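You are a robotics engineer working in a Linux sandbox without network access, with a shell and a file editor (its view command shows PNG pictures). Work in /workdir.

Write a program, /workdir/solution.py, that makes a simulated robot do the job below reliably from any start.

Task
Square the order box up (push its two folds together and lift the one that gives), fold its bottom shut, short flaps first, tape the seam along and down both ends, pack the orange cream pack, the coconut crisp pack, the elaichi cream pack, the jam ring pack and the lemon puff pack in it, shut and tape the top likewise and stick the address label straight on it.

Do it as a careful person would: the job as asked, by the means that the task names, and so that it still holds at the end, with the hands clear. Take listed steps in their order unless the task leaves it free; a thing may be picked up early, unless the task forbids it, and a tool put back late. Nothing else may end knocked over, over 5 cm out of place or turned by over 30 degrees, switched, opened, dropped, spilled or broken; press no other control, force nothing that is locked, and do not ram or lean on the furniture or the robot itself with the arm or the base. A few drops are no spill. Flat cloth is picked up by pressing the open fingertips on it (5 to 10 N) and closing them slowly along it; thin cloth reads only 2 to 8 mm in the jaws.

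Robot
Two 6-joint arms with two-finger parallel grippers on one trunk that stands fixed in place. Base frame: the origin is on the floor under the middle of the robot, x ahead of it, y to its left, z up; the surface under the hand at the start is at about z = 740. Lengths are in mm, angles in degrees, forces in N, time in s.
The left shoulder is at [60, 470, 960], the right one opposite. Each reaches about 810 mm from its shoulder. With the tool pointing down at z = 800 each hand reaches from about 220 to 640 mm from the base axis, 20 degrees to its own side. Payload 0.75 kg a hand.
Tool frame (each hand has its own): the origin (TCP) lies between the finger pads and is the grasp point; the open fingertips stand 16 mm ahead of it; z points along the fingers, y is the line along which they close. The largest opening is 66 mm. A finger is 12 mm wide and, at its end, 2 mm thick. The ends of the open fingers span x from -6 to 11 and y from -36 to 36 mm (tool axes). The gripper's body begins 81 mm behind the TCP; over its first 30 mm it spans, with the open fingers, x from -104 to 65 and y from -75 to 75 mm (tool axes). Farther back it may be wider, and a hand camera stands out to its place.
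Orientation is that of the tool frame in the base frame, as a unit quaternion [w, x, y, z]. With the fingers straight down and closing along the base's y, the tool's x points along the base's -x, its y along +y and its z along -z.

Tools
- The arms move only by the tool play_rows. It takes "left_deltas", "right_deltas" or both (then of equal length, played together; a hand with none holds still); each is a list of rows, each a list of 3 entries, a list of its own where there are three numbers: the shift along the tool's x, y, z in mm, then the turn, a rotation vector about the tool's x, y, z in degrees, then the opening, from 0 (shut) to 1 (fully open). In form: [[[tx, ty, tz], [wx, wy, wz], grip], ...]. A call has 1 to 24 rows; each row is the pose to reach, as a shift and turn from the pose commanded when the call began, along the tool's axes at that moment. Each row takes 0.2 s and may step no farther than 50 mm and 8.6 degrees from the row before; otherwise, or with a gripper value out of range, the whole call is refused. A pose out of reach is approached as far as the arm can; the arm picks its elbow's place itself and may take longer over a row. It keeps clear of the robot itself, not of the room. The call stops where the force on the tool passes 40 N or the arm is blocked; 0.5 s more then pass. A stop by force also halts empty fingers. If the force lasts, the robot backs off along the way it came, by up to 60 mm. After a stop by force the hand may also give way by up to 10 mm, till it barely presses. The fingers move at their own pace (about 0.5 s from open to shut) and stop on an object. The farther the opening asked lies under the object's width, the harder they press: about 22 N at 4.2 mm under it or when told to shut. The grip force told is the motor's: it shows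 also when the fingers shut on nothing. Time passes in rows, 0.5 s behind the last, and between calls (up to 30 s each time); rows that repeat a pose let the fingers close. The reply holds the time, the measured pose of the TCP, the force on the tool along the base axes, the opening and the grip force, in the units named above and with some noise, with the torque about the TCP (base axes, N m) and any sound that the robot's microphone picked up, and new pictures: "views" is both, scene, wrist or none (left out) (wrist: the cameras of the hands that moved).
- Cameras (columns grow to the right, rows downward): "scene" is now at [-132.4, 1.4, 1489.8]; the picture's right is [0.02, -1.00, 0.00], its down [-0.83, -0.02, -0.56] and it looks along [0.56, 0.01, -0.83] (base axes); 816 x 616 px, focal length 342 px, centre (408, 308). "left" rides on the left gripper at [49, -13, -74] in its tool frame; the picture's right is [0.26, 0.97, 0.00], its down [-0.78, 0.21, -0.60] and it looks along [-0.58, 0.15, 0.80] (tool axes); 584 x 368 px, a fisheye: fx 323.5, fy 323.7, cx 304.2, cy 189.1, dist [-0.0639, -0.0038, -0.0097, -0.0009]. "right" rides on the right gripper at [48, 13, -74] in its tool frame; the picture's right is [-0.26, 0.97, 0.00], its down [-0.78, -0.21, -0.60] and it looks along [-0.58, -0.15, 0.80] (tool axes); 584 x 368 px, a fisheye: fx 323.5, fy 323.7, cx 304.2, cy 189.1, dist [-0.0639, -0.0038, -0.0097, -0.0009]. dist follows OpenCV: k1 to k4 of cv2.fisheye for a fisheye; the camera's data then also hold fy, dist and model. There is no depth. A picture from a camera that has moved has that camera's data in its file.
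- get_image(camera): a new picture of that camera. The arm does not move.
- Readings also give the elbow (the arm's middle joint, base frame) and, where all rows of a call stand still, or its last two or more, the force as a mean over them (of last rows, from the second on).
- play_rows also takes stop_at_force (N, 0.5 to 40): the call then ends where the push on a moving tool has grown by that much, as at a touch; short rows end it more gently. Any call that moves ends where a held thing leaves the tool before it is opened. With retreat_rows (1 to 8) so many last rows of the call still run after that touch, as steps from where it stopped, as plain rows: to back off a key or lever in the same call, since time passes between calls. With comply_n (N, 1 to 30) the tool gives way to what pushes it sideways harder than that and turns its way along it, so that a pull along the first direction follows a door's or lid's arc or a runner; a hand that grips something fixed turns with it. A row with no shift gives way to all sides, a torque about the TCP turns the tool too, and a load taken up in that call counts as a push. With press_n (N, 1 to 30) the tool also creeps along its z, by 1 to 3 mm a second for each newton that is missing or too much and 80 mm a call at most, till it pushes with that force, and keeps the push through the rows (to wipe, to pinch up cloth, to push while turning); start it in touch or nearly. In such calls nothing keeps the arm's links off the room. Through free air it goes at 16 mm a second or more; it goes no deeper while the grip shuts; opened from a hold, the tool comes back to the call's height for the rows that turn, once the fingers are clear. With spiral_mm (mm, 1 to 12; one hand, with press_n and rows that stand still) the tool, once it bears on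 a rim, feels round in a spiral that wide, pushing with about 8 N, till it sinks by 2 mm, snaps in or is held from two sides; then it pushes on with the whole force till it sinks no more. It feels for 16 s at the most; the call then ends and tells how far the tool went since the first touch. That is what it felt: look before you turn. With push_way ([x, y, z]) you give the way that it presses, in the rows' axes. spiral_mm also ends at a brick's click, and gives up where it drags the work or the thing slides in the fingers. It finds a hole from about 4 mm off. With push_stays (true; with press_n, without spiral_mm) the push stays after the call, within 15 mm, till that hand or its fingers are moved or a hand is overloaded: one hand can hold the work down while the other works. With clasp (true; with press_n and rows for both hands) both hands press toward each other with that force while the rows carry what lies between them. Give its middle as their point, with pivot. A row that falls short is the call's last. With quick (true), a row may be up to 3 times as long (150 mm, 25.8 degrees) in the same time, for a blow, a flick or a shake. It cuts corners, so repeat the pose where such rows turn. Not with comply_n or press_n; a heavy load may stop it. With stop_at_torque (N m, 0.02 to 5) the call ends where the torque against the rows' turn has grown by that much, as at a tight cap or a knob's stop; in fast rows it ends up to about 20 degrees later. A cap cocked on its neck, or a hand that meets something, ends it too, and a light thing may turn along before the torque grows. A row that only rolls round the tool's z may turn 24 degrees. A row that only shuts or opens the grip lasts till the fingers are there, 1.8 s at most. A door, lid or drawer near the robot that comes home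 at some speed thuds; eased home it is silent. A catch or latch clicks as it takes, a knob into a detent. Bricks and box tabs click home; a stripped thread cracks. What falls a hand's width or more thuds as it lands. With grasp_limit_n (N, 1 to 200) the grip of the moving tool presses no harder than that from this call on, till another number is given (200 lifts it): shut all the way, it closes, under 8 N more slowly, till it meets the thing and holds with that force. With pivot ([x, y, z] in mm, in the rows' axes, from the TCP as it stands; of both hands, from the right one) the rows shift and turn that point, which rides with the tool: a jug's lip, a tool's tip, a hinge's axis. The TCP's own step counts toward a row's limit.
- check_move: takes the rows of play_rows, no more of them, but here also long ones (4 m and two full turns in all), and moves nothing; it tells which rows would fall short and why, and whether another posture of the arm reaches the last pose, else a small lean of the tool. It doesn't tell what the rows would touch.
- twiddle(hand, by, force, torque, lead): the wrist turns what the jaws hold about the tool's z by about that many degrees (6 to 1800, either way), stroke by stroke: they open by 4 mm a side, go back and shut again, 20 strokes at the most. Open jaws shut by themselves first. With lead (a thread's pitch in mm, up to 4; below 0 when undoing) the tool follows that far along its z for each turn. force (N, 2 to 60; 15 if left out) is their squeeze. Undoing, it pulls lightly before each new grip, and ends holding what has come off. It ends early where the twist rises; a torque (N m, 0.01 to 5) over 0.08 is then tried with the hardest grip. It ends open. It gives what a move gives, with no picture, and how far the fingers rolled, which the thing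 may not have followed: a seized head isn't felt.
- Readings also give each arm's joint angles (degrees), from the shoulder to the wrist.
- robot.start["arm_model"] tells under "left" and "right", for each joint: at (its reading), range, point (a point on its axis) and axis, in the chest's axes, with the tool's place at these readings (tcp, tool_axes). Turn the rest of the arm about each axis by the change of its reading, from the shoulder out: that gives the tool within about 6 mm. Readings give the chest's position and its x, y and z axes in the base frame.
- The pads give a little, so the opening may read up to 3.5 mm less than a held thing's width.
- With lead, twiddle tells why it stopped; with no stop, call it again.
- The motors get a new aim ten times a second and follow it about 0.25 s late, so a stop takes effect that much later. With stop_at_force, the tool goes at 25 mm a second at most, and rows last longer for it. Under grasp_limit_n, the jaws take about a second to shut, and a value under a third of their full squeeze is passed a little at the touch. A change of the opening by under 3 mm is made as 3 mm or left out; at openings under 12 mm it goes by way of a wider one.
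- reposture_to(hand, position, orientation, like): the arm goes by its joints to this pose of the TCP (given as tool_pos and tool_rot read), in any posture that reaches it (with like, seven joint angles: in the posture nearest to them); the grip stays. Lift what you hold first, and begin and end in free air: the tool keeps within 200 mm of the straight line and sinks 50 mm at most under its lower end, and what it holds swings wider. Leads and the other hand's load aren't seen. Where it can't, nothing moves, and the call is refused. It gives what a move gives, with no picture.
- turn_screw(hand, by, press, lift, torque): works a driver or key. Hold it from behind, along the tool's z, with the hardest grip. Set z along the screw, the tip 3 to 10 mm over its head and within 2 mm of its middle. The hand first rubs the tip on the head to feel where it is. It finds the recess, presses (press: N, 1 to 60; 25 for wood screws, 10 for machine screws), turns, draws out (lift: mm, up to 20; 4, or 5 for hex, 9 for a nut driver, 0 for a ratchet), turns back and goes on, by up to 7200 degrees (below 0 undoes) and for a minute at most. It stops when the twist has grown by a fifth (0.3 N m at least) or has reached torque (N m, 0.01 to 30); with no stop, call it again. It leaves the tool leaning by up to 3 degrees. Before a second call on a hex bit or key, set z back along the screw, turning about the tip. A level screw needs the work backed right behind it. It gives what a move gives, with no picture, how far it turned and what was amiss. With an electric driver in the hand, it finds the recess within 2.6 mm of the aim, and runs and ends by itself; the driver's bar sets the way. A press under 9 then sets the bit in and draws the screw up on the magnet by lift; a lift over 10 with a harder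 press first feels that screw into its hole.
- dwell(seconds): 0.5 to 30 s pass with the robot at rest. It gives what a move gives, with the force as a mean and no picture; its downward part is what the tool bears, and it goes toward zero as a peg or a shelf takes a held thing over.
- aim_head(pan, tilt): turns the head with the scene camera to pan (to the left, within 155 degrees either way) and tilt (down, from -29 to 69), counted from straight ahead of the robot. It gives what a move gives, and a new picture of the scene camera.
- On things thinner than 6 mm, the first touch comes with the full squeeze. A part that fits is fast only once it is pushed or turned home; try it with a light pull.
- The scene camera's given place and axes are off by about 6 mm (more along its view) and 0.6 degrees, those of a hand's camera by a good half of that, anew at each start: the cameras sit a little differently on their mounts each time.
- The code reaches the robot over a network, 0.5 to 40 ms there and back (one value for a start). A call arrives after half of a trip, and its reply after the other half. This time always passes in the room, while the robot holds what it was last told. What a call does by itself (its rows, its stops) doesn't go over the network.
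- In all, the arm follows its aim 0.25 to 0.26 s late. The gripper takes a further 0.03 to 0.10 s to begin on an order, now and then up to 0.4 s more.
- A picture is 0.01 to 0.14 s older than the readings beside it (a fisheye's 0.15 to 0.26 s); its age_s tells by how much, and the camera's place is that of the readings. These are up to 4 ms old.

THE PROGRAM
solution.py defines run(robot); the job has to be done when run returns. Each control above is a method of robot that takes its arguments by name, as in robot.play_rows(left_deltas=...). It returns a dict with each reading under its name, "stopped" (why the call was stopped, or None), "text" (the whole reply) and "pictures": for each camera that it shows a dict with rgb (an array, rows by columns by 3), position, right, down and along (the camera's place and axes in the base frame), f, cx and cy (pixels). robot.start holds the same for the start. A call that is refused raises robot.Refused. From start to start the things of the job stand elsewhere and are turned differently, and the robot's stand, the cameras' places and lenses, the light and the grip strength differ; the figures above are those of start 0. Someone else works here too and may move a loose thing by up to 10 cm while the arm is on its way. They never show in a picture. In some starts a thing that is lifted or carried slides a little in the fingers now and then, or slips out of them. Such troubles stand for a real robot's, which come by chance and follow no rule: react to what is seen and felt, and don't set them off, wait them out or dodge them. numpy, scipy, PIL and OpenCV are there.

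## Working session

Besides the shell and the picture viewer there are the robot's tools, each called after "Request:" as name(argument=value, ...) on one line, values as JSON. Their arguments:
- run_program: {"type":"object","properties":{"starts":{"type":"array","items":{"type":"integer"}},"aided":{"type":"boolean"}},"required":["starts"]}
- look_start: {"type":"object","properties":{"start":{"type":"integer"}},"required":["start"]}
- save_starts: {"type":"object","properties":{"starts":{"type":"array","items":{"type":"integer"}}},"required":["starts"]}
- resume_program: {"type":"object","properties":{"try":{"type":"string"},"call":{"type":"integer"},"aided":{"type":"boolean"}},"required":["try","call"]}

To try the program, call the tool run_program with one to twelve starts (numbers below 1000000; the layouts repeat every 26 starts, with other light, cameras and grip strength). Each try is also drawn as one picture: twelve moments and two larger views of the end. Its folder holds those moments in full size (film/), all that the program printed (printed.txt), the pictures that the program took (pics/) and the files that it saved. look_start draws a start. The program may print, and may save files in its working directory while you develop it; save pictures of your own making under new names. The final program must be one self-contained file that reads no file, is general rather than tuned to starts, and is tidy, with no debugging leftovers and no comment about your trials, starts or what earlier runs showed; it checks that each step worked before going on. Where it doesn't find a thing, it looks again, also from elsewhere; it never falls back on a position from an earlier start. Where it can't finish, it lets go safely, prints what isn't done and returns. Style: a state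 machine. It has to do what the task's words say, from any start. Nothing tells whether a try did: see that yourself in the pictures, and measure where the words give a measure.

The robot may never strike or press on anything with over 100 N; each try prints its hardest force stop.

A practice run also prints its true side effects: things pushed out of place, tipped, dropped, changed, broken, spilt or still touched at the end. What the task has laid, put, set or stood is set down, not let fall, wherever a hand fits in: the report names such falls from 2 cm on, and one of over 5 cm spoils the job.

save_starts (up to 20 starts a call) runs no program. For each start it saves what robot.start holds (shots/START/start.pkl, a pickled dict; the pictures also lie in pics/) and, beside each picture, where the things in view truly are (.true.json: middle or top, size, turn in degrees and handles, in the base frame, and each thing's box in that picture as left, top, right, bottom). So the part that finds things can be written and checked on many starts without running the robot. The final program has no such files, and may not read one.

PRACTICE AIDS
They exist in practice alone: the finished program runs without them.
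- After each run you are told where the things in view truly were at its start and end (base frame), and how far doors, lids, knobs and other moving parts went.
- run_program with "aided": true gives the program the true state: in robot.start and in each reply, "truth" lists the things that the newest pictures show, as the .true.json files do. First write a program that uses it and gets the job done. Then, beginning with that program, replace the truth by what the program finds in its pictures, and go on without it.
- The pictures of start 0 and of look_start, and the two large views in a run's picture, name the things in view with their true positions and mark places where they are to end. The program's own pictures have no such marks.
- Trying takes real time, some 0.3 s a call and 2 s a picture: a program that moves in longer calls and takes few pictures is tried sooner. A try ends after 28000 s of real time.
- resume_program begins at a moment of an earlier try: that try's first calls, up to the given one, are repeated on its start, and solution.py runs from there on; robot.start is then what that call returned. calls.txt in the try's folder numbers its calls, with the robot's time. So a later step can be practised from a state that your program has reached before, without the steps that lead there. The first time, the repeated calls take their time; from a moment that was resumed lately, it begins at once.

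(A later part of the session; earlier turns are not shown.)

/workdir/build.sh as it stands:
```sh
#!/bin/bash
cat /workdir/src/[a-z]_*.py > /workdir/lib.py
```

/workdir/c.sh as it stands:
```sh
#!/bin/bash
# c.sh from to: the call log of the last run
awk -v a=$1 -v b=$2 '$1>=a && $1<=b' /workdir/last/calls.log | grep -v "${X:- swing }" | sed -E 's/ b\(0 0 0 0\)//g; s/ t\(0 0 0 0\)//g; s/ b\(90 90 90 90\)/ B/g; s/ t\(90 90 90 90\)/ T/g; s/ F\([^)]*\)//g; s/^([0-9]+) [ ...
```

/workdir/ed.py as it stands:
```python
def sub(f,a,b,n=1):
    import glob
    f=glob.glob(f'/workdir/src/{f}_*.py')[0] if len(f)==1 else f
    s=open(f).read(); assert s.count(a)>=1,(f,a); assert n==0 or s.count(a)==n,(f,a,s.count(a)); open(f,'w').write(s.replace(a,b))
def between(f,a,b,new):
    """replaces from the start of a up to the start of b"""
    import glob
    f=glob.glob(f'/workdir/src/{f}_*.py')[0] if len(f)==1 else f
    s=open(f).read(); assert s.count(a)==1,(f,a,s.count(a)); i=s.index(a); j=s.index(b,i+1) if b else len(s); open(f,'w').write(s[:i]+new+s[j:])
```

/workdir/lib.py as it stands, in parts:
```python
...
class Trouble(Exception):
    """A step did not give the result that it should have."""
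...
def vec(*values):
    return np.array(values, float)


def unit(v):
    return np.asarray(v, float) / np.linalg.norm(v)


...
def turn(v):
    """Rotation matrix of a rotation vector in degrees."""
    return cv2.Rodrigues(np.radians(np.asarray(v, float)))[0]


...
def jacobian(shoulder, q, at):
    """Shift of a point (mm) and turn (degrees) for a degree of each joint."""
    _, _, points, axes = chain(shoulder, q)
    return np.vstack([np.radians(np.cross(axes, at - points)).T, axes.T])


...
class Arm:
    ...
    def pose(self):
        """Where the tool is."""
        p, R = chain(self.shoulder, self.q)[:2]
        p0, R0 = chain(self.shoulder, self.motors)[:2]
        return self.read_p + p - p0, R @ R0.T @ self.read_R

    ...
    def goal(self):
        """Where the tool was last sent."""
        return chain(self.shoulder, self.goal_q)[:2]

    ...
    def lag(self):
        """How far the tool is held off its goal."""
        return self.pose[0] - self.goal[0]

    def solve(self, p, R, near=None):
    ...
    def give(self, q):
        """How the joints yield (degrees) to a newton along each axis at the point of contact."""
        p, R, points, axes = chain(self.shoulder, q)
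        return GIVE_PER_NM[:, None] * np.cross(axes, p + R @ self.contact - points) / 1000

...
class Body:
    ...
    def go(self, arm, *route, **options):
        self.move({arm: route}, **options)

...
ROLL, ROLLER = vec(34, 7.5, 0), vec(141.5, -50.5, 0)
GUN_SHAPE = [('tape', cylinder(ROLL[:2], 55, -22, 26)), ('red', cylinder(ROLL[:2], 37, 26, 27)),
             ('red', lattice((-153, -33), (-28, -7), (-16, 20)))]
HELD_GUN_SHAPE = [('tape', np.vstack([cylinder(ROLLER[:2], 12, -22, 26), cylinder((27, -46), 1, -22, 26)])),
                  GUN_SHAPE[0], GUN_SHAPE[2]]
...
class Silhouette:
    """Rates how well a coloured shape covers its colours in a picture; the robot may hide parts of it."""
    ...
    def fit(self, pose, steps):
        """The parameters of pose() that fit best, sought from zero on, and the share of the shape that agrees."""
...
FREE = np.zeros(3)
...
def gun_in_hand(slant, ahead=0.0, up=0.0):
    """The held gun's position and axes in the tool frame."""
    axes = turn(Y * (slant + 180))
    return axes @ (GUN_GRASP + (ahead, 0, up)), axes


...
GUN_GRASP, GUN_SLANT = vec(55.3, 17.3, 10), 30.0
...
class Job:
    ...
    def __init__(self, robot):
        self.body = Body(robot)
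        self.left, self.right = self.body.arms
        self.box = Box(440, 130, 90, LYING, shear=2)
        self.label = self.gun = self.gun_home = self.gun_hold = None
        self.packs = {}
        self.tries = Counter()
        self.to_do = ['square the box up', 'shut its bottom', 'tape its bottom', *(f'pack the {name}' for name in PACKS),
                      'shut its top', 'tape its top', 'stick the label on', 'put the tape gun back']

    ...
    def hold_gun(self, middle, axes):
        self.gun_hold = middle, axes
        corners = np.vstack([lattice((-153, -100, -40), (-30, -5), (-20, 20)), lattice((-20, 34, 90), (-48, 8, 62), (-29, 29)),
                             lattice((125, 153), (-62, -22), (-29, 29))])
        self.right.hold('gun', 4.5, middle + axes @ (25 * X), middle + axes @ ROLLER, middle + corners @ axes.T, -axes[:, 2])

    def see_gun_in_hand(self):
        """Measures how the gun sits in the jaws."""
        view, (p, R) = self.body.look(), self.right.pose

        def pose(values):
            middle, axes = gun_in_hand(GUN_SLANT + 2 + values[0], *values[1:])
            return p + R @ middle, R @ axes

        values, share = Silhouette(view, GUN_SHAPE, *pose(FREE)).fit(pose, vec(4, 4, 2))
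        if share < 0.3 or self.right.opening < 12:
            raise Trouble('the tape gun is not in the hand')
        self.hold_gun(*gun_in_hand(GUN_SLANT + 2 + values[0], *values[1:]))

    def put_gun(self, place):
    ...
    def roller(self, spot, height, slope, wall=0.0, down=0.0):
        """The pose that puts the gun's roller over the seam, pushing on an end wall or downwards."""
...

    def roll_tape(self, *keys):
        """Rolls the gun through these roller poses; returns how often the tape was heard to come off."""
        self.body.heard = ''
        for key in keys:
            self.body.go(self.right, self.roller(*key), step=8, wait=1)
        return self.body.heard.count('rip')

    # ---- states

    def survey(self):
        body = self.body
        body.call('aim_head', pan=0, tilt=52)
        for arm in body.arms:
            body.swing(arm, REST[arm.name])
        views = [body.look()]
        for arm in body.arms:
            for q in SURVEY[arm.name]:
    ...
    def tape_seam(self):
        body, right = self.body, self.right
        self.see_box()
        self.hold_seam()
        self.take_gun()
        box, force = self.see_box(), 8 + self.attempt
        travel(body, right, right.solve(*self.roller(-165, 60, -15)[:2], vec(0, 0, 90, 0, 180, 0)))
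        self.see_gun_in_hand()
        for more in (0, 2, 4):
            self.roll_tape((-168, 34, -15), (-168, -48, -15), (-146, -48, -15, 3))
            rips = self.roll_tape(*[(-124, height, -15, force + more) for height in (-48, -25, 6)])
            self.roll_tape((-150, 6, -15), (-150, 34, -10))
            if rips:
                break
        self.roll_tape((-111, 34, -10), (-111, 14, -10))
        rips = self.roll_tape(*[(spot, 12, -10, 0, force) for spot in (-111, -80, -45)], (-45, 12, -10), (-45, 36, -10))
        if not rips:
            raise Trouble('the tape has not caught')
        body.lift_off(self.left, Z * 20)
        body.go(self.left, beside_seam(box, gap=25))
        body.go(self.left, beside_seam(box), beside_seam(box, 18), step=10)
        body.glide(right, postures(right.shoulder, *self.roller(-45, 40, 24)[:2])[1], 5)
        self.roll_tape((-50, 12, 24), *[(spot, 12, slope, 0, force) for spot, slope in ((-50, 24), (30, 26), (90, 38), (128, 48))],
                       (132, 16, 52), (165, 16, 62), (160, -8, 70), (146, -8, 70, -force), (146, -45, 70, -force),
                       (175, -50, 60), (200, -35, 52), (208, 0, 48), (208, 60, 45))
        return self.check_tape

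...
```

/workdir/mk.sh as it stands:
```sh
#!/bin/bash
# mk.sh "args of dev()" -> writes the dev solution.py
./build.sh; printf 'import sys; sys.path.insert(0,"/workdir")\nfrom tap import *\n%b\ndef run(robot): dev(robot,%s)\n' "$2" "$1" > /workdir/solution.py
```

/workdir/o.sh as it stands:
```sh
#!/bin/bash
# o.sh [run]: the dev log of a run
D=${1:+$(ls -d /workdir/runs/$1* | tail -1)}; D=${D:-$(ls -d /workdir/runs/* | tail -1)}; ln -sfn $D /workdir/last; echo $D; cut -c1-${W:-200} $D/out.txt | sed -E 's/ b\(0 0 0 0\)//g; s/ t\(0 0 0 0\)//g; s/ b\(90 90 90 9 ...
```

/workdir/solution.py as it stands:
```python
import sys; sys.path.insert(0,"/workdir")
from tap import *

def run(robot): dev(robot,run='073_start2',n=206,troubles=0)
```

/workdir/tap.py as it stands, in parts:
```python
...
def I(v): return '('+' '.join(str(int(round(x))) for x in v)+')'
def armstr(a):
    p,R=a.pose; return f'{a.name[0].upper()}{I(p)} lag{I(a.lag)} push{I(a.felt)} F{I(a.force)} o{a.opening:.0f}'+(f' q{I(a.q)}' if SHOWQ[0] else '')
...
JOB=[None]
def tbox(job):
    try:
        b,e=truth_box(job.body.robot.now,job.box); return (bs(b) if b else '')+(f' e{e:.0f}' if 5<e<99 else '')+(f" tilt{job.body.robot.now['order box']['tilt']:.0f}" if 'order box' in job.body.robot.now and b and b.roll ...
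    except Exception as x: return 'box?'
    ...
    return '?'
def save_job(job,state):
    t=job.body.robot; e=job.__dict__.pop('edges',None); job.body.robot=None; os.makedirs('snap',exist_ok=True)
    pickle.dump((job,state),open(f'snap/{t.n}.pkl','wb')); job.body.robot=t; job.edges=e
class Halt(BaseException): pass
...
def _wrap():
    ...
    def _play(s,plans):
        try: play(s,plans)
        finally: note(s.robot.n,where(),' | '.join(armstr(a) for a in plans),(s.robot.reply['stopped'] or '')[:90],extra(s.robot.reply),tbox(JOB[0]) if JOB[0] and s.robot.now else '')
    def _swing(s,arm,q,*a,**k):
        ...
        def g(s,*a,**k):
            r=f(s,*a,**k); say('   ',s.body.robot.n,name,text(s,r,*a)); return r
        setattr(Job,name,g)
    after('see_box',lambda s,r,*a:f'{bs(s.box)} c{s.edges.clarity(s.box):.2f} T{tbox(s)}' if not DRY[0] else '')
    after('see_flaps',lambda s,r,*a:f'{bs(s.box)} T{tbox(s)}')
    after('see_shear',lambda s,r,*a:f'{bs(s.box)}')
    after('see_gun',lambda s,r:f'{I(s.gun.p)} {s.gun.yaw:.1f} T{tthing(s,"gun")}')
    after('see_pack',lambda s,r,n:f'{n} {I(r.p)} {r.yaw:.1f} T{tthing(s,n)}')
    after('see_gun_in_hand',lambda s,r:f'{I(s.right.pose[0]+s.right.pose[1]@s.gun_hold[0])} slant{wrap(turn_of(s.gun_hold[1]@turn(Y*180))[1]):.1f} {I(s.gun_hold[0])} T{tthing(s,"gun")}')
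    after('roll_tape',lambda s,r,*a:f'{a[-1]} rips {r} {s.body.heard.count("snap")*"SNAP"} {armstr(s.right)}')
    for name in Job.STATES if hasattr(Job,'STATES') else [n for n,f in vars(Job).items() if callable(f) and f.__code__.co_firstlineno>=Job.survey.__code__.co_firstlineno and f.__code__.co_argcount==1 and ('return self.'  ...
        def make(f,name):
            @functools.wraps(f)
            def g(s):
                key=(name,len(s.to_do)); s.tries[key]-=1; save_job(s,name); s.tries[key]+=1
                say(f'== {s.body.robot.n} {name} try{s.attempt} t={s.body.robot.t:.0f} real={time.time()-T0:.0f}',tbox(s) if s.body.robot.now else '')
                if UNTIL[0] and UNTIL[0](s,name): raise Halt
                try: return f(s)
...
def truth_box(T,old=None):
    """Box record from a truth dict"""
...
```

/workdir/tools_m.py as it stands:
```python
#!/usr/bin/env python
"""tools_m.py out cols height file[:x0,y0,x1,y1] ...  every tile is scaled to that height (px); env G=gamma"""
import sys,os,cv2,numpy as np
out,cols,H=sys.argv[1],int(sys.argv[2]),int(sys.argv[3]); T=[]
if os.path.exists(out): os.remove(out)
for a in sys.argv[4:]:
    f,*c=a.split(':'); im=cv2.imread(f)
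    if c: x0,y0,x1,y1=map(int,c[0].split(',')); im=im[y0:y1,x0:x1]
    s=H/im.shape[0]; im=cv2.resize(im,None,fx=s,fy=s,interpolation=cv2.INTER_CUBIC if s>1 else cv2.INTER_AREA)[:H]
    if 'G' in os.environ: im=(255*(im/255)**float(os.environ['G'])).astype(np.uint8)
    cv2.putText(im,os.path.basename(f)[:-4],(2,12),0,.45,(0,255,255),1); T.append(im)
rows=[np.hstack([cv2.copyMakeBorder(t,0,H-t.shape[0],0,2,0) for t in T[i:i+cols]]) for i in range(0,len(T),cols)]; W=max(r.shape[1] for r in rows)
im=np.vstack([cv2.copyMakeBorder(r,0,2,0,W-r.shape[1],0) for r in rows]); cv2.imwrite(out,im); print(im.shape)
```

View /workdir/tmp/m.png

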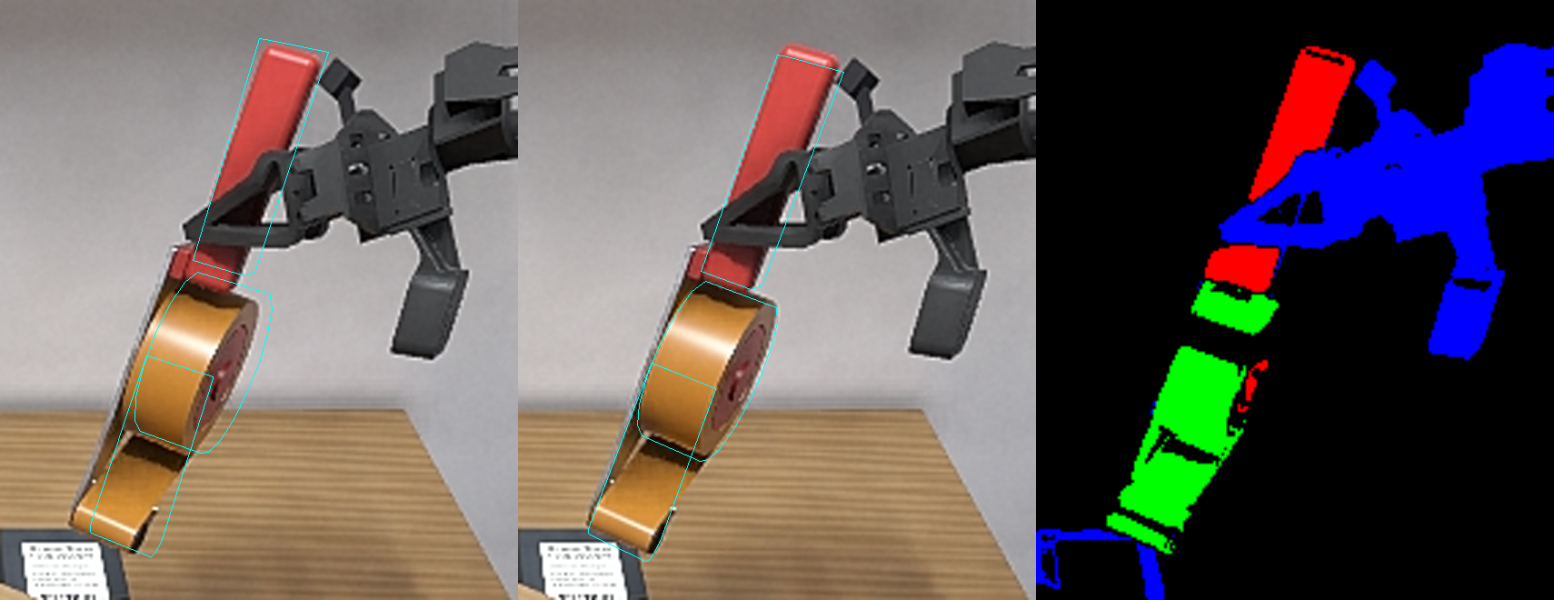

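```bash
cd /workdir && python - <<'E'
from ed import *
sub('h',"""        values, share = Silhouette(view, GUN_SHAPE, *pose(FREE)).fit(pose, vec(4, 4, 2))
        if share < 0.3 or self.right.opening < 12:
            raise Trouble('the tape gun is not in the hand')
        self.hold_gun(*gun_in_hand(GUN_SLANT + 2 + values[0], *values[1:]))
""","""        (slant, ahead, up), share = Silhouette(view, HELD_GUN_SHAPE, *pose(FREE), 0.5).fit(pose, vec(4, 4, 2))
        if share < 0.1 or self.right.opening < 12:
            raise Trouble('the tape gun is not in the hand')
        self.hold_gun(*gun_in_hand(GUN_SLANT + 2 + slant, ahead - np.clip(ahead, -7, 7), up))
""")
between('h',"    def roll_tape(","    # ---- states",'''    def roll_tape(self, *keys):
        """Rolls the gun through these roller poses, feeling for the card; returns how often the tape was heard to come off."""
        arm, self.body.heard = self.right, ''
        for key in keys:
            p, R, grip, push = self.roller(*key)
            for _ in range(4):
                self.body.go(arm, (p + self.roller_shift, R, grip, push), step=8, wait=1)
                if np.linalg.norm(push) < 5:
                    break
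                short = arm.lag @ unit(push)
                self.roller_shift = np.clip(self.roller_shift + unit(push) * np.clip(short, -5, 5), -15, 15)
                if short < np.linalg.norm(jacobian(arm.shoulder, arm.q, p + R @ arm.contact)[:3] @ arm.give(arm.q) @ push) / 4:
                    break
        return self.body.heard.count('rip')

''')
sub('b','''        """How far the tool is held off its goal."""
        return self.pose[0] - self.goal[0]
''','''        """How far the point of contact is held off its goal."""
        (p, R), (goal_p, goal_R) = self.pose, self.goal
        return p - goal_p + (R - goal_R) @ self.contact
''')
sub('h',"""                if short < np.linalg.norm(jacobian(arm.shoulder, arm.q, p + R @ arm.contact)[:3] @ arm.give(arm.q) @ push) / 4:
""","""                if short < 1.5 or arm.felt @ unit(push) > np.linalg.norm(push) - 1.5:
""")
sub('h',"""        self.see_gun_in_hand()
        for more""","""        self.see_gun_in_hand()
        self.roller_shift = np.zeros(3)
        for more""")
sub('h',"""        self.label = self.gun = self.gun_home = self.gun_hold = None
        self.packs = {}
        self.tries = Counter()
""","""        self.edges = self.label = self.gun = self.gun_home = self.gun_hold = None
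        self.roller_shift = np.zeros(3)
        self.packs = {}
        self.tries, self.attempt = Counter(), 0
""")
sub('tap.py','''{armstr(s.right)}')''','''{armstr(s.right)} sh{I(s.roller_shift)} {troller(s)}')''')
sub('tap.py','def save_job(','''def troller(job):
    """the true roller in the true box's frame (along, across, over the lid)"""
    try:
        T=job.body.robot.now; g=[t for n,t in T.items() if 'gun' in n][0]; b=truth_box(T,job.box)[0]; c=np.array(g['centre']); h=np.array(g['handles'][0])
        A=job.right.pose[1]@job.gun_hold[1]; want=unit(h-c); have=A@unit(vec(-93,-17.5,0)); A=turn(np.degrees(np.cross(have,want)))@A
        return 'TR'+I((c+A@ROLLER-b.lid)@turn(Z*b.yaw))+f' box({b.x:.0f} {b.y:.0f} {b.yaw:.0f})'
    except Exception as x: return 'TR?'
def save_job(''')
sub('tap.py',"tbox(JOB[0]) if JOB[0] and s.robot.now else '')","(troller(JOB[0]) if JOB[0].right.holds=='gun' else tbox(JOB[0])) if JOB[0] and s.robot.now else '')")
E
./mk.sh "run='074_start2',n=252,troubles=0,until='stand_upright'"
```

```text
(no output)
```

Request:
resume_program(try="074_start2", call=252, aided=true)

```text
start 2: the program ran to its end; ended at 721 s after 222 calls; force stops 0; side effects: none; picture: runs/075_start2/film.png
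truly, at the start (base frame, mm): order box middle [467.0, 104.0, 742.0], turned -82.0 degrees; orange cream pack middle [367.0, 371.0, 766.0], turned -84.0 degrees; order box inside top [420.0, 97.0, 833.0], turned -82.0 degrees; coconut crisp pack middle [431.0, 382.0, 766.0], turned -87.0 degrees; elaichi cream pack middle [495.0, 381.0, 766.0], turned -83.0 degrees; jam ring pack middle [558.0, 393.0, 766.0], turned -86.0 degrees; lemon puff pack middle [622.0, 392.0, 766.0], turned -84.0 degrees; address label middle [700.0, -188.0, 815.0], turned -91.0 degrees; order box back bottom flap middle [394.0, -88.0, 752.0], turned to 0.0 degrees (shut 90.0, open 0.0); order box front bottom flap middle [369.0, 90.0, 742.0], turned to 0.0 degrees (shut 90.0, open 0.0); order box left bottom flap middle [367.0, 130.0, 749.0], turned to 0.0 degrees (shut 90.0, open 0.0); order box back wall middle [492.0, -74.0, 752.0], turned to 178.0 degrees (shut 90.0, open 0.0); order box left wall middle [461.0, 143.0, 749.0], turned to 2.0 degrees (shut 90.0, open 0.0); order tray middle [495.0, 384.0, 746.0], turned -85.0 degrees; order box back top flap middle [590.0, -60.0, 752.0], turned to 0.0 degrees (shut 90.0, open 0.0); order box front top flap middle [564.0, 118.0, 742.0], turned to 0.0 degrees (shut 90.0, open 0.0)
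truly, at the end (base frame, mm): order box middle [346.0, -171.0, 884.0], turned -36.0 degrees; orange cream pack middle [367.0, 371.0, 766.0], turned -84.0 degrees; order box inside top [400.0, -96.0, 931.0], turned -36.0 degrees; coconut crisp pack middle [431.0, 382.0, 766.0], turned -87.0 degrees; elaichi cream pack middle [495.0, 381.0, 766.0], turned -83.0 degrees; jam ring pack middle [558.0, 393.0, 766.0], turned -86.0 degrees; lemon puff pack middle [622.0, 392.0, 766.0], turned -84.0 degrees; address label middle [700.0, -188.0, 815.0], turned -91.0 degrees; order box front bottom flap middle [373.0, -134.0, 937.0], turned to 90.1 degrees (shut 90.0, open 0.0); order tray middle [495.0, 384.0, 746.0], turned -85.0 degrees
truly, parts that move: order box back bottom flap turns from 90 (shut) to 0 (open) degrees: 0 at the start, -0.4 to 90.3 on the way, 90.2 at the end; order box front bottom flap turns from 90 (shut) to 0 (open) degrees: 0 at the start, -0.5 to 90.3 on the way, 90.1 at the end; order box left bottom flap turns from 90 (shut) to 0 (open) degrees: 0 at the start, -1 to 142.9 on the way, 90 at the end; order box back wall turns from 90 (shut) to 0 (open) degrees: 178 at the start, 88 to 178 on the way, 88 at the end; order box left wall turns from 90 (shut) to 0 (open) degrees: 2 at the start, 2 to 92 on the way, 92 at the end; order box back top flap turns from 90 (shut) to 0 (open) degrees: 0 at the start, -0.8 to 1.5 on the way, -0.2 at the end; order box front top flap turns from 90 (shut) to 0 (open) degrees: 0 at the start, -0.5 to 1.5 on the way, 1.2 at the end; order box right bottom flap turns from 90 (shut) to 0 (open) degrees: 1.1 at the start, 1.1 to 145.6 on the way, 90 at the end
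The tape does not cover the seam and both ends.
```

```bash
cd /workdir && ./o.sh; ./c.sh 275 400
```

```text
/workdir/runs/075_start2
== 252 tape_seam try0 t=428 real=48 [400.4 -96.4 yaw144.4 r180 s92 B t(0 0 -1 0)]
    254 see_box [393.4 -93.8 yaw144.0 r180 s90 B] c0.18 T[400.3 -96.4 yaw144.4 r180 s92 B t(0 0 -1 0)]
    256 see_gun (588 -463 768) 23.2 T?
    269 see_box [393.9 -94.3 yaw144.0 r180 s90 B] c0.17 T[400.1 -96.4 yaw144.4 r180 s92 B]
    275 see_gun_in_hand (597 -232 1114) slant35.8 (-57 17 32) T(597 -229 1117) yaw133.0 tilt93
    278 roll_tape (-146, -48, -15, 3) rips 0  R(584 -223 1081) push(-3 1 1) o22 sh(0 0 0) TR(-142 2 -48) box(400 -96 144)
    285 roll_tape (-124, 6, -15, 8) rips 3  R(548 -190 1139) push(-6 3 2) o26 sh(-15 15 0) TR(-143 -10 -7) box(396 -98 144)
    287 roll_tape (-150, 34, -10) rips 0  R(561 -203 1172) push(1 0 0) o22 sh(-15 15 0) TR(-138 -23 28) box(397 -98 144)
    289 roll_tape (-111, 14, -10) rips 0  R(526 -177 1155) push(-1 -1 -2) o22 sh(-15 15 0) TR(-82 -26 15) box(399 -97 144)
    295 roll_tape (-45, 36, -10) rips 2 SNAP R(475 -142 1168) push(1 1 -2) o22 sh(-15 15 -10) TR(-8 -24 31) box(399 -97 144)
    327 roll_tape (208, 60, 45) rips 8 SNAP R(144 98 1155) push(0 0 2) o24 sh(15 -9 -15) TR(239 23 19) box(400 -96 144)
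== 327 check_tape try0 t=533 real=120 [399.6 -96.3 yaw144.3 r180 s92 B]
REFUSED reposture_to it found no way there; nothing moved (-7 -5 0 107 50 28 -76)
    350 see_box [392.8 -93.9 yaw144.0 r180 s90 B] c0.19 T[400.3 -96.6 yaw143.9 r180 s90 B]
  !! 359 The tape does not cover the seam and both ends.
== 359 tape_seam try1 t=571 real=143 [400.3 -96.6 yaw143.9 r180 s90 B]
    361 see_box [392.6 -94.1 yaw144.3 r180 s90 B] c0.19 T[400.3 -96.6 yaw143.9 r180 s90 B]
    370 see_gun (593 -464 768) 21.2 T?
    383 see_box [392.6 -94.5 yaw144.0 r180 s90 B] c0.15 T[399.6 -96.2 yaw144.2 r180 s92 B]
    389 see_gun_in_hand (597 -233 1124) slant35.0 (-50 17 26) T(598 -231 1127) yaw132.0 tilt94
    392 roll_tape (-146, -48, -15, 3) rips 0  R(581 -222 1072) push(-2 2 1) o22 sh(0 0 0) TR(-143 0 -50) box(400 -96 144)
    398 roll_tape (-124, 6, -15, 9) rips 2  R(545 -190 1131) push(-7 4 2) o26 sh(-15 15 0) TR(-143 -8 -8) box(398 -97 144)
    400 roll_tape (-150, 34, -10) rips 0  R(559 -202 1163) push(1 1 -1) o22 sh(-15 15 0) TR(-140 -16 27) box(399 -97 144)
    402 roll_tape (-111, 14, -10) rips 1  R(525 -178 1149) push(0 0 -3) o22 sh(-15 15 0) TR(-95 -17 13) box(399 -97 144)
    407 roll_tape (-45, 36, -10) rips 2  R(473 -140 1172) push(0 1 -1) o22 sh(-15 15 4) TR(-21 -7 38) box(399 -97 144)
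    438 roll_tape (208, 60, 45) rips 7 SNAP R(135 104 1149) push(0 0 2) o22 sh(3 2 -15) TR(229 13 32) box(400 -96 144)
== 438 check_tape try1 t=683 real=223 [399.7 -96.0 yaw144.2 r180 s92 B]
REFUSED reposture_to it found no way there; nothing moved (-7 -5 0 106 47 28 -72)
    461 see_box [392.8 -94.2 yaw143.9 r180 s90 B] c0.18 T[400.3 -96.6 yaw143.9 r180 s90 B]
== 470 stand_upright try0 t=720 real=244 [400.3 -96.6 yaw143.9 r180 s90 B]
HALT 470
END 472 t=721 real=246
275 see_gun_in_hand:1432 look scene
276 roll_tape:1474 R(604 -237 1166) lag(2 0 0) push(-1 -1 1) o22   TR(-160 0 41) box(400 -96 144)
277 roll_tape:1474 R(603 -237 1078) lag(-1 0 -5) push(-1 -1 2) o22   TR(-157 1 -47) box(400 -96 144)
278 roll_tape:1474 R(584 -223 1081) lag(-3 3 -2) push(-3 1 1) o22   TR(-142 2 -48) box(400 -96 144)
279 roll_tape:1474 R(560 -201 1080) lag(-13 12 0) push(-5 3 2) o25   TR(-141 -7 -61) box(399 -97 144)
280 roll_tape:1474 R(557 -199 1081) lag(-13 12 0) push(-6 2 2) o25   TR(-143 -7 -62) box(399 -97 144)
281 roll_tape:1474 R(554 -197 1081) lag(-11 10 0) push(-6 3 1) o26   TR(-142 -6 -64) box(399 -97 144)
282 roll_tape:1474 R(552 -196 1081) lag(-9 9 -1) push(-6 3 0) o26   TR(-141 -5 -63) box(398 -97 144)
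283 roll_tape:1474 R(548 -192 1106) lag(-7 6 0) push(-5 3 2) o26  {'heard': 'rip'} TR(-141 -5 -39) box(398 -97 144)
284 roll_tape:1474 R(548 -191 1108) lag(-6 5 1) push(-6 3 1) o26  {'heard': 'rip'} TR(-142 -8 -38) box(398 -97 144)
285 roll_tape:1474 R(548 -190 1139) lag(-7 6 2) push(-6 3 2) o26  {'heard': 'rip'} TR(-143 -10 -7) box(396 -98 144)
286 roll_tape:1474 R(574 -210 1139) lag(0 3 1) push(-1 -1 0) o22   TR(-141 -23 -1) box(397 -98 144)
287 roll_tape:1474 R(561 -203 1172) lag(1 -2 -1) push(1 0 0) o22   TR(-138 -23 28) box(397 -98 144)
288 roll_tape:1474 R(530 -180 1167) lag(0 -3 -5) push(1 0 2) o22   TR(-98 -23 23) box(397 -98 144)
289 roll_tape:1474 R(526 -177 1155) lag(-3 5 4) push(-1 -1 -2) o22   TR(-82 -26 15) box(399 -97 144)
290 roll_tape:1474 R(527 -180 1149) lag(-1 -1 -1) push(0 0 -7) o22   TR(-74 -19 12) box(399 -97 144)
291 roll_tape:1474 R(505 -166 1143) lag(1 -9 -7) push(1 2 -6) o22  {'heard': 'snap, rip'} TR(-35 -2 12) box(399 -97 144)
292 roll_tape:1474 R(504 -164 1140) lag(-1 -3 -3) push(1 2 -8) o22   TR(-30 -3 12) box(399 -97 144)
293 roll_tape:1474 R(476 -146 1140) lag(2 -6 -1) push(2 3 -10) o23  {'heard': 'rip'} TR(5 0 12) box(399 -97 144)
294 roll_tape:1474 R(474 -143 1141) lag(0 -3 0) push(1 2 -1) o23   TR(6 -2 11) box(399 -97 144)
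295 roll_tape:1474 R(475 -142 1168) lag(1 -2 4) push(1 1 -2) o22   TR(-8 -24 31) box(399 -97 144)
296 lift_off:395 L(316 -41 973) lag(0 1 -8) push(-1 2 5) o48   TR(-10 -25 31) box(399 -97 144)
297 tape_seam:1702 L(381 17 983) lag(1 1 0) push(0 0 1) o8   TR(-9 -25 32) box(399 -97 144)
298 tape_seam:1703 L(380 18 953) lag(0 2 -5) push(-1 1 -14) o8   TR(-10 -26 31) box(400 -96 144)
304 roll_tape:1474 R(379 -67 1155) lag(6 7 11) push(-3 -4 -3) o22  {'heard': 'rip'} TR(-23 2 11) box(400 -96 144)
305 roll_tape:1474 R(377 -67 1145) lag(0 4 1) push(-2 -3 -8) o23  {'heard': 'rip'} TR(-42 7 11) box(400 -96 144)
306 roll_tape:1474 R(314 -21 1141) lag(5 -5 -1) push(-1 0 -7) o23  {'heard': 'rip, rip'} TR(24 11 12) box(400 -96 144)
307 roll_tape:1474 R(232 39 1121) lag(2 -1 -5) push(-2 -1 -5) o23  {'heard': 'rip, rip'} TR(92 10 11) box(400 -96 144)
308 roll_tape:1474 R(228 40 1118) lag(2 -1 -1) push(0 0 -8) o23   TR(90 10 12) box(400 -96 144)
309 roll_tape:1474 R(170 81 1087) lag(-17 8 -24) push(-1 -3 1) o23  {'heard': 'rip'} TR(199 21 -45) box(400 -96 144)
310 roll_tape:1474 R(170 81 1087) lag(-17 8 -24) push(-1 -3 1) o23   TR(199 20 -45) box(400 -96 144)
311 roll_tape:1474 R(170 81 1087) lag(-17 8 -24) push(-1 -3 1) o23   TR(199 20 -45) box(400 -96 144)
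312 roll_tape:1474 R(170 81 1087) lag(-17 8 -24) push(-1 -3 1) o23   TR(199 20 -45) box(400 -96 144)
313 roll_tape:1474 R(163 89 1096) lag(-1 3 -2) push(-2 -2 2) o23   TR(185 13 -23) box(400 -96 144)
314 roll_tape:1474 R(116 122 1069) lag(-2 3 -4) push(-1 -2 2) o23   TR(213 15 -28) box(400 -96 144)
315 roll_tape:1474 R(107 128 1016) lag(-1 0 -6) push(-1 -1 2) o23   TR(203 18 -59) box(400 -96 144)
316 roll_tape:1474 R(152 114 1017) lag(29 -17 3) push(-1 -2 2) o23   TR(154 11 -48) box(400 -96 144)
317 roll_tape:1474 R(152 112 1017) lag(26 -15 2) push(-1 -3 2) o23   TR(153 13 -48) box(400 -96 144)
318 roll_tape:1474 R(152 110 1019) lag(23 -11 3) push(0 -4 2) o23   TR(153 14 -48) box(400 -96 144)
319 roll_tape:1474 R(152 108 1020) lag(19 -9 2) push(1 -5 1) o23   TR(153 13 -49) box(400 -96 144)
320 roll_tape:1474 R(153 104 981) lag(16 -10 2) push(2 -4 1) o23  {'heard': 'rip'} TR(154 32 -88) box(400 -96 144)
321 roll_tape:1474 R(156 101 982) lag(15 -9 0) push(2 -4 2) o24   TR(156 36 -94) box(400 -96 144)
322 roll_tape:1474 R(156 99 983) lag(12 -7 1) push(2 -5 1) o24   TR(156 36 -94) box(400 -96 144)
323 roll_tape:1474 R(157 97 985) lag(10 -4 3) push(3 -6 1) o24   TR(156 36 -96) box(400 -96 144)
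324 roll_tape:1474 R(142 101 1005) lag(-4 1 -8) push(-1 0 3) o24   TR(204 41 -104) box(400 -96 144)
325 roll_tape:1474 R(135 104 1042) lag(-6 3 -7) push(0 -1 3) o24  {'heard': 'snap'} TR(232 38 -83) box(400 -96 144)
326 roll_tape:1474 R(137 102 1086) lag(-7 1 -7) push(0 -1 3) o24   TR(237 30 -46) box(400 -96 144)
327 roll_tape:1474 R(144 98 1155) lag(-7 2 -4) push(0 0 2) o24   TR(239 23 19) box(400 -96 144)
328 lift_off:395 L(382 17 1007) lag(1 1 -2) push(-1 0 2) o8   TR(238 22 20) box(400 -96 144)
342 put_gun:1453 R(537 -515 760) lag(4 -2 2) push(-9 1 5) o50   [399.7 -96.2 yaw144.3 r180 s92 B t(2 0 0 0)]
350 seek:1271 look scene
355 peek:679 look right
361 seek:1271 look scene
362 approach:1317 L(256 519 1097) lag(-1 0 -1) push(1 0 2) o48   [400.3 -96.6 yaw143.9 r180 s90 B]
367 approach:1319 look scene
368 hold_seam:1679 L(318 -38 953) lag(-3 2 -5) push(2 -3 -13) o48   [399.6 -96.2 yaw144.2 r180 s92 B]
370 seek:1271 look scene
371 take_gun:1405 R(256 -519 1097) lag(-1 0 -1) push(0 0 2) o50   [399.6 -96.2 yaw144.2 r180 s92 B]
375 take_gun:1409 look right
379 take_gun:1414 R(549 -501 759) lag(2 -1 1) push(-5 0 3) o22   [399.6 -96.2 yaw144.2 r180 s92 B]
383 seek:1271 look scene
389 see_gun_in_hand:1432 look scene
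390 roll_tape:1474 R(600 -236 1147) lag(-4 -4 -10) push(2 1 4) o22   TR(-159 6 28) box(400 -96 144)
391 roll_tape:1474 R(599 -235 1074) lag(-3 1 -1) push(0 0 1) o22   TR(-156 1 -43) box(400 -96 144)
392 roll_tape:1474 R(581 -222 1072) lag(-4 1 -3) push(-2 2 1) o22   TR(-143 0 -50) box(400 -96 144)
393 roll_tape:1474 R(557 -199 1072) lag(-14 14 0) push(-6 3 1) o25   TR(-142 -6 -63) box(400 -96 144)
394 roll_tape:1474 R(554 -197 1072) lag(-13 13 0) push(-6 3 1) o26   TR(-141 -5 -63) box(400 -96 144)
395 roll_tape:1474 R(552 -197 1073) lag(-10 10 0) push(-7 4 0) o26   TR(-143 -5 -63) box(399 -97 144)
396 roll_tape:1474 R(548 -193 1097) lag(-8 6 -1) push(-6 4 2) o26  {'heard': 'rip'} TR(-143 -4 -41) box(399 -97 144)
397 roll_tape:1474 R(546 -195 1095) lag(-6 2 -3) push(-6 5 2) o26   TR(-142 -4 -42) box(399 -97 144)
398 roll_tape:1474 R(545 -190 1131) lag(-4 3 1) push(-7 4 2) o26  {'heard': 'rip'} TR(-143 -8 -8) box(398 -97 144)
399 roll_tape:1474 R(571 -209 1131) lag(1 2 1) push(-2 -1 0) o22   TR(-140 -10 -1) box(399 -97 144)
400 roll_tape:1474 R(559 -202 1163) lag(0 -2 -1) push(1 1 -1) o22   TR(-140 -16 27) box(399 -97 144)
```

```bash
cd /workdir && ls last/p | grep png; ./tools_m.py tmp/m.png 2 420 last/p/350_scene.png:350,205,550,405 last/p/355_right.png last/p/461_scene.png:350,205,550,405 last/p/466_right.png
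```

```text
252_scene.png
254_scene.png
256_scene.png
261_right.png
269_scene.png
275_scene.png
350_scene.png
355_right.png
361_scene.png
367_scene.png
370_scene.png
375_right.png
383_scene.png
389_scene.png
461_scene.png
466_right.png
472_scene.png
(844, 1091, 3)
```

View /workdir/tmp/m.png

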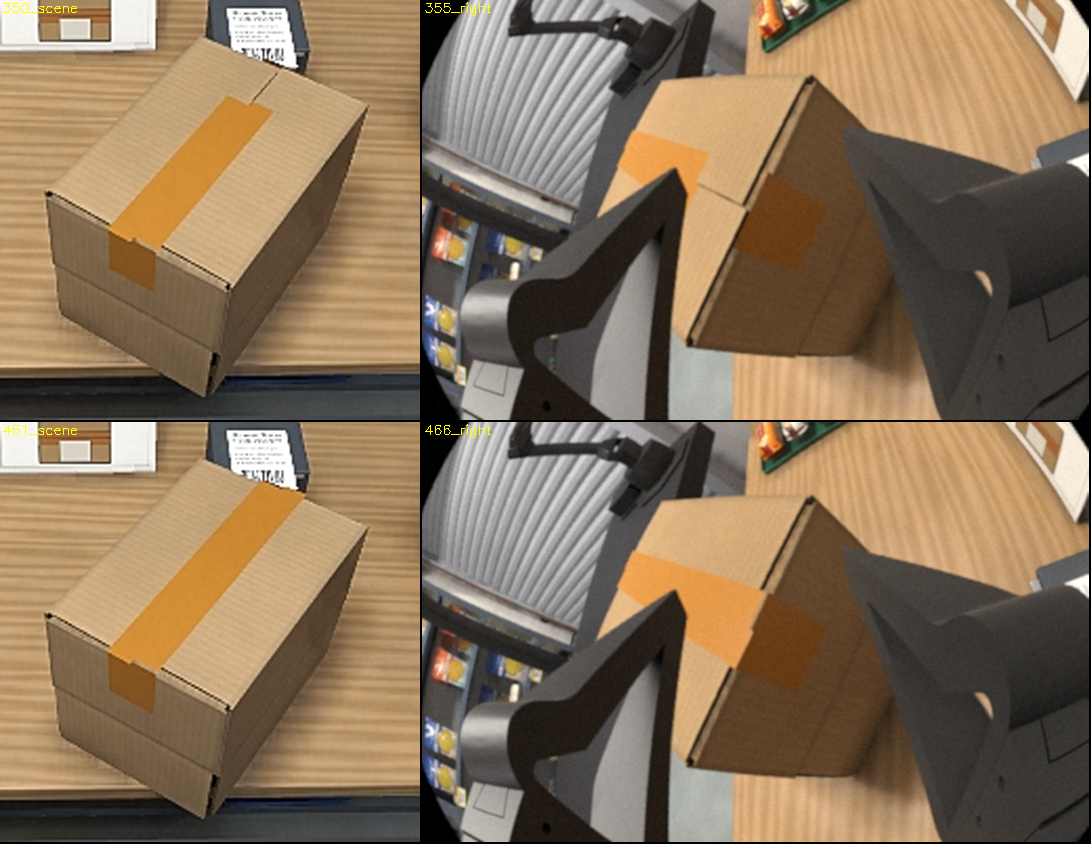

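```bash
cd /workdir && python - <<'E'
from ed import *
between('h',"    def roll_tape(","    # ---- states",'''    def roll_tape(self, *keys):
        """Rolls the gun through these roller poses, keeping up a downward push; returns how often the tape was heard to rip."""
        arm, self.body.heard, sink = self.right, '', 0.0
        for key in keys:
            p, R, grip, push = self.roller(*key)
            for _ in range(4):
                self.body.go(arm, (p - Z * sink * (push[2] < 0), R, grip, push), step=8, wait=1)
                if push[2] == 0:
                    break
                sink = np.clip(sink - np.clip(arm.lag[2], -5, 5), -12, 15)
                if arm.lag[2] > -2:
                    break
        return self.body.heard.count('rip')

''')
sub('h',"        self.roller_shift = np.zeros(3)\n","",2)
sub('tap.py'," sh{I(s.roller_shift)}","")
sub('h',"""self.roll_tape((-168, 34, -15), (-168, -48, -15), (-146, -48, -15, 3))""","""self.roll_tape((-172, 34, -15), (-172, -42, -15), (-146, -42, -15, 3))""")
sub('h',"for height in (-48, -25, 6)])","for height in (-42, -22, 8)])")
sub('h',"self.roll_tape((-150, 6, -15), (-150, 34, -10))","self.roll_tape((-152, 8, -15), (-152, 34, -10))")
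sub('h',"self.roll_tape((-111, 34, -10), (-111, 14, -10))","self.roll_tape((-118, 34, -10), (-118, 16, -10))")
sub('h',"for spot in (-111, -80, -45)]","for spot in (-118, -85, -50)]")
sub('h',"(-45, 12, -10), (-45, 36, -10))","(-50, 12, -10), (-50, 36, -10))")
sub('h',"(146, -45, 70, -force)","(146, -38, 70, -force)")
E
./mk.sh "run='074_start2',n=252,troubles=0,until=lambda s,n:n=='pack' and len(s.packs)<4"
```

```text
(no output)
```

Request:
resume_program(try="074_start2", call=252, aided=true)

```text
start 2: the program ran to its end; ended at 480 s after 41 calls; force stops 0; side effects: order box back bottom is still touched; order box front bottom is still touched; order gun is still touched; picture: runs/076_start2/film.png
truly, at the start (base frame, mm): order box middle [467.0, 104.0, 742.0], turned -82.0 degrees; orange cream pack middle [367.0, 371.0, 766.0], turned -84.0 degrees; order box inside top [420.0, 97.0, 833.0], turned -82.0 degrees; coconut crisp pack middle [431.0, 382.0, 766.0], turned -87.0 degrees; elaichi cream pack middle [495.0, 381.0, 766.0], turned -83.0 degrees; jam ring pack middle [558.0, 393.0, 766.0], turned -86.0 degrees; lemon puff pack middle [622.0, 392.0, 766.0], turned -84.0 degrees; address label middle [700.0, -188.0, 815.0], turned -91.0 degrees; order box back bottom flap middle [394.0, -88.0, 752.0], turned to 0.0 degrees (shut 90.0, open 0.0); order box front bottom flap middle [369.0, 90.0, 742.0], turned to 0.0 degrees (shut 90.0, open 0.0); order box left bottom flap middle [367.0, 130.0, 749.0], turned to 0.0 degrees (shut 90.0, open 0.0); order box back wall middle [492.0, -74.0, 752.0], turned to 178.0 degrees (shut 90.0, open 0.0); order box left wall middle [461.0, 143.0, 749.0], turned to 2.0 degrees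 (shut 90.0, open 0.0); order tray middle [495.0, 384.0, 746.0], turned -85.0 degrees; order box back top flap middle [590.0, -60.0, 752.0], turned to 0.0 degrees (shut 90.0, open 0.0); order box front top flap middle [564.0, 118.0, 742.0], turned to 0.0 degrees (shut 90.0, open 0.0)
truly, at the end (base frame, mm): order box middle [346.0, -171.0, 884.0], turned -36.0 degrees; orange cream pack middle [367.0, 371.0, 766.0], turned -84.0 degrees; order box inside top [400.0, -97.0, 931.0], turned -36.0 degrees; coconut crisp pack middle [431.0, 382.0, 766.0], turned -87.0 degrees; elaichi cream pack middle [495.0, 381.0, 766.0], turned -83.0 degrees; jam ring pack middle [558.0, 393.0, 766.0], turned -86.0 degrees; address label middle [700.0, -188.0, 815.0], turned -91.0 degrees; order box left bottom flap middle [328.0, -43.0, 933.0], turned to 90.0 degrees (shut 90.0, open 0.0); order box left wall middle [290.0, -18.0, 884.0], turned to 92.0 degrees (shut 90.0, open 0.0); red tape gun middle [496.0, -161.0, 1105.0], turned 115.0 degrees; order box back bottom flap middle [421.0, -56.0, 937.0], turned to 90.3 degrees (shut 90.0, open 0.0); order box front bottom flap middle [373.0, -134.0, 937.0], turned to 90.3 degrees (shut 90.0, open 0.0); order box back wall middle [448.0, -18.0, 884.0], turned to 88.0 degrees (shut 90.0, open 0.0); order box left top flap middle [290.0, -18.0, 789.0], turned to -0.0 degrees (shut 90.0, open 0.0); order box front top flap middle [347.0, -170.0, 785.0], turned to 2.1 degrees (shut 90.0, open 0.0); order box right wall middle [504.0, -172.0, 884.0], turned to 92.0 degrees (shut 90.0, open 0.0)
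truly, parts that move: order box back bottom flap turns from 90 (shut) to 0 (open) degrees: 0 at the start, 0 to 90.3 on the way, 90.3 at the end; order box front bottom flap turns from 90 (shut) to 0 (open) degrees: 0 at the start, 0 to 90.3 on the way, 90.3 at the end; order box left bottom flap turns from 90 (shut) to 0 (open) degrees: 0 at the start, 0 to 90 on the way, 90 at the end; order box back wall turns from 90 (shut) to 0 (open) degrees: 178 at the start, 88 to 178 on the way, 88 at the end; order box left wall turns from 90 (shut) to 0 (open) degrees: 2 at the start, 2 to 92 on the way, 92 at the end; order box back top flap turns from 90 (shut) to 0 (open) degrees: 0 at the start, 0 to 0 on the way, 0 at the end; order box front top flap turns from 90 (shut) to 0 (open) degrees: 0 at the start, 0 to 2.1 on the way, 2.1 at the end; order box left top flap turns from 90 (shut) to 0 (open) degrees: -0 at the start, -0 to -0 on the way, -0 at the end
```

```bash
cd /workdir && ./o.sh; ./c.sh 275 322
```

```text
/workdir/runs/076_start2
== 252 tape_seam try0 t=428 real=0 [400.5 -96.4 yaw144.4 r180 s92 B t(2 0 0 0)]
    254 see_box [393.7 -93.8 yaw144.0 r180 s90 B] c0.18 T[400.4 -96.3 yaw144.4 r180 s92 B t(2 0 0 0)]
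    256 see_gun (588 -463 768) 23.0 T?
    269 see_box [393.9 -94.3 yaw144.1 r180 s90 B] c0.17 T[400.1 -96.4 yaw144.4 r180 s92 B]
    275 see_gun_in_hand (598 -229 1114) slant34.0 (-57 17 33) T(598 -229 1118) yaw133.0 tilt93
    278 roll_tape (-146, -42, -15, 3) rips 1  R(583 -225 1088) push(-3 1 1) o22 TR(-142 0 -43) box(400 -96 144)
    281 roll_tape (-124, 8, -15, 8) rips 3  R(559 -201 1140) push(-5 2 2) o24 TR(-142 -9 -3) box(399 -97 144)
    283 roll_tape (-152, 34, -10) rips 0  R(576 -222 1174) push(0 1 0) o22 TR(-161 -18 31) box(399 -97 144)
    285 roll_tape (-118, 16, -10) rips 0  R(547 -200 1157) push(0 0 0) o22 TR(-124 -20 14) box(399 -97 144)
    291 roll_tape (-50, 36, -10) rips 0 SNAP R(494 -161 1175) push(0 0 0) o22 TR(-35 -19 40) box(400 -97 144)
  !! at tape_seam:1697
  !! 291 the tape has not caught
HALT 291
END 293 t=480 real=46
275 see_gun_in_hand:1431 look scene
276 roll_tape:1473 R(606 -242 1165) lag(1 -3 -3) push(0 0 1) o22   TR(-167 2 37) box(400 -96 144)
277 roll_tape:1473 R(605 -241 1086) lag(-2 1 -5) push(-1 -1 2) o22   TR(-165 0 -41) box(400 -96 144)
278 roll_tape:1473 R(583 -225 1088) lag(-3 3 -2) push(-3 1 1) o22  {'heard': 'rip'} TR(-142 0 -43) box(400 -96 144)
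279 roll_tape:1473 R(559 -203 1088) lag(-14 13 0) push(-5 2 2) o24  {'heard': 'rip'} TR(-144 -6 -55) box(399 -97 144)
280 roll_tape:1473 R(559 -202 1110) lag(-15 13 2) push(-3 3 1) o24  {'heard': 'rip'} TR(-144 -6 -34) box(399 -97 144)
281 roll_tape:1473 R(559 -201 1140) lag(-14 15 2) push(-5 2 2) o24  {'heard': 'rip'} TR(-142 -9 -3) box(399 -97 144)
282 roll_tape:1473 R(589 -229 1142) lag(-2 2 2) push(1 0 -1) o22   TR(-159 -20 5) box(399 -97 144)
283 roll_tape:1473 R(576 -222 1174) lag(1 -3 0) push(0 1 0) o22   TR(-161 -18 31) box(399 -97 144)
284 roll_tape:1473 R(549 -201 1168) lag(-1 -3 -6) push(1 0 2) o22   TR(-127 -16 24) box(399 -97 144)
285 roll_tape:1473 R(547 -200 1157) lag(-1 1 1) push(0 0 0) o22   TR(-124 -20 14) box(399 -97 144)
286 roll_tape:1473 R(549 -205 1154) lag(6 -8 1) push(-2 0 -8) o22   TR(-122 -19 13) box(400 -97 144)
287 roll_tape:1473 R(523 -187 1150) lag(4 -10 -4) push(1 2 -8) o22   TR(-80 -14 13) box(400 -97 144)
288 roll_tape:1473 R(522 -186 1149) lag(1 -6 0) push(2 3 -10) o22   TR(-76 -15 13) box(400 -97 144)
289 roll_tape:1473 R(494 -167 1149) lag(3 -6 0) push(1 3 -10) o22   TR(-40 -16 13) box(400 -97 144)
290 roll_tape:1473 R(491 -163 1159) lag(2 -4 6) push(2 2 -3) o22   TR(-37 -18 23) box(400 -97 144)
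291 roll_tape:1473 R(494 -161 1175) lag(1 -2 -1) push(0 0 0) o22  {'heard': 'snap'} TR(-35 -19 40) box(400 -97 144)
293  look scene
```

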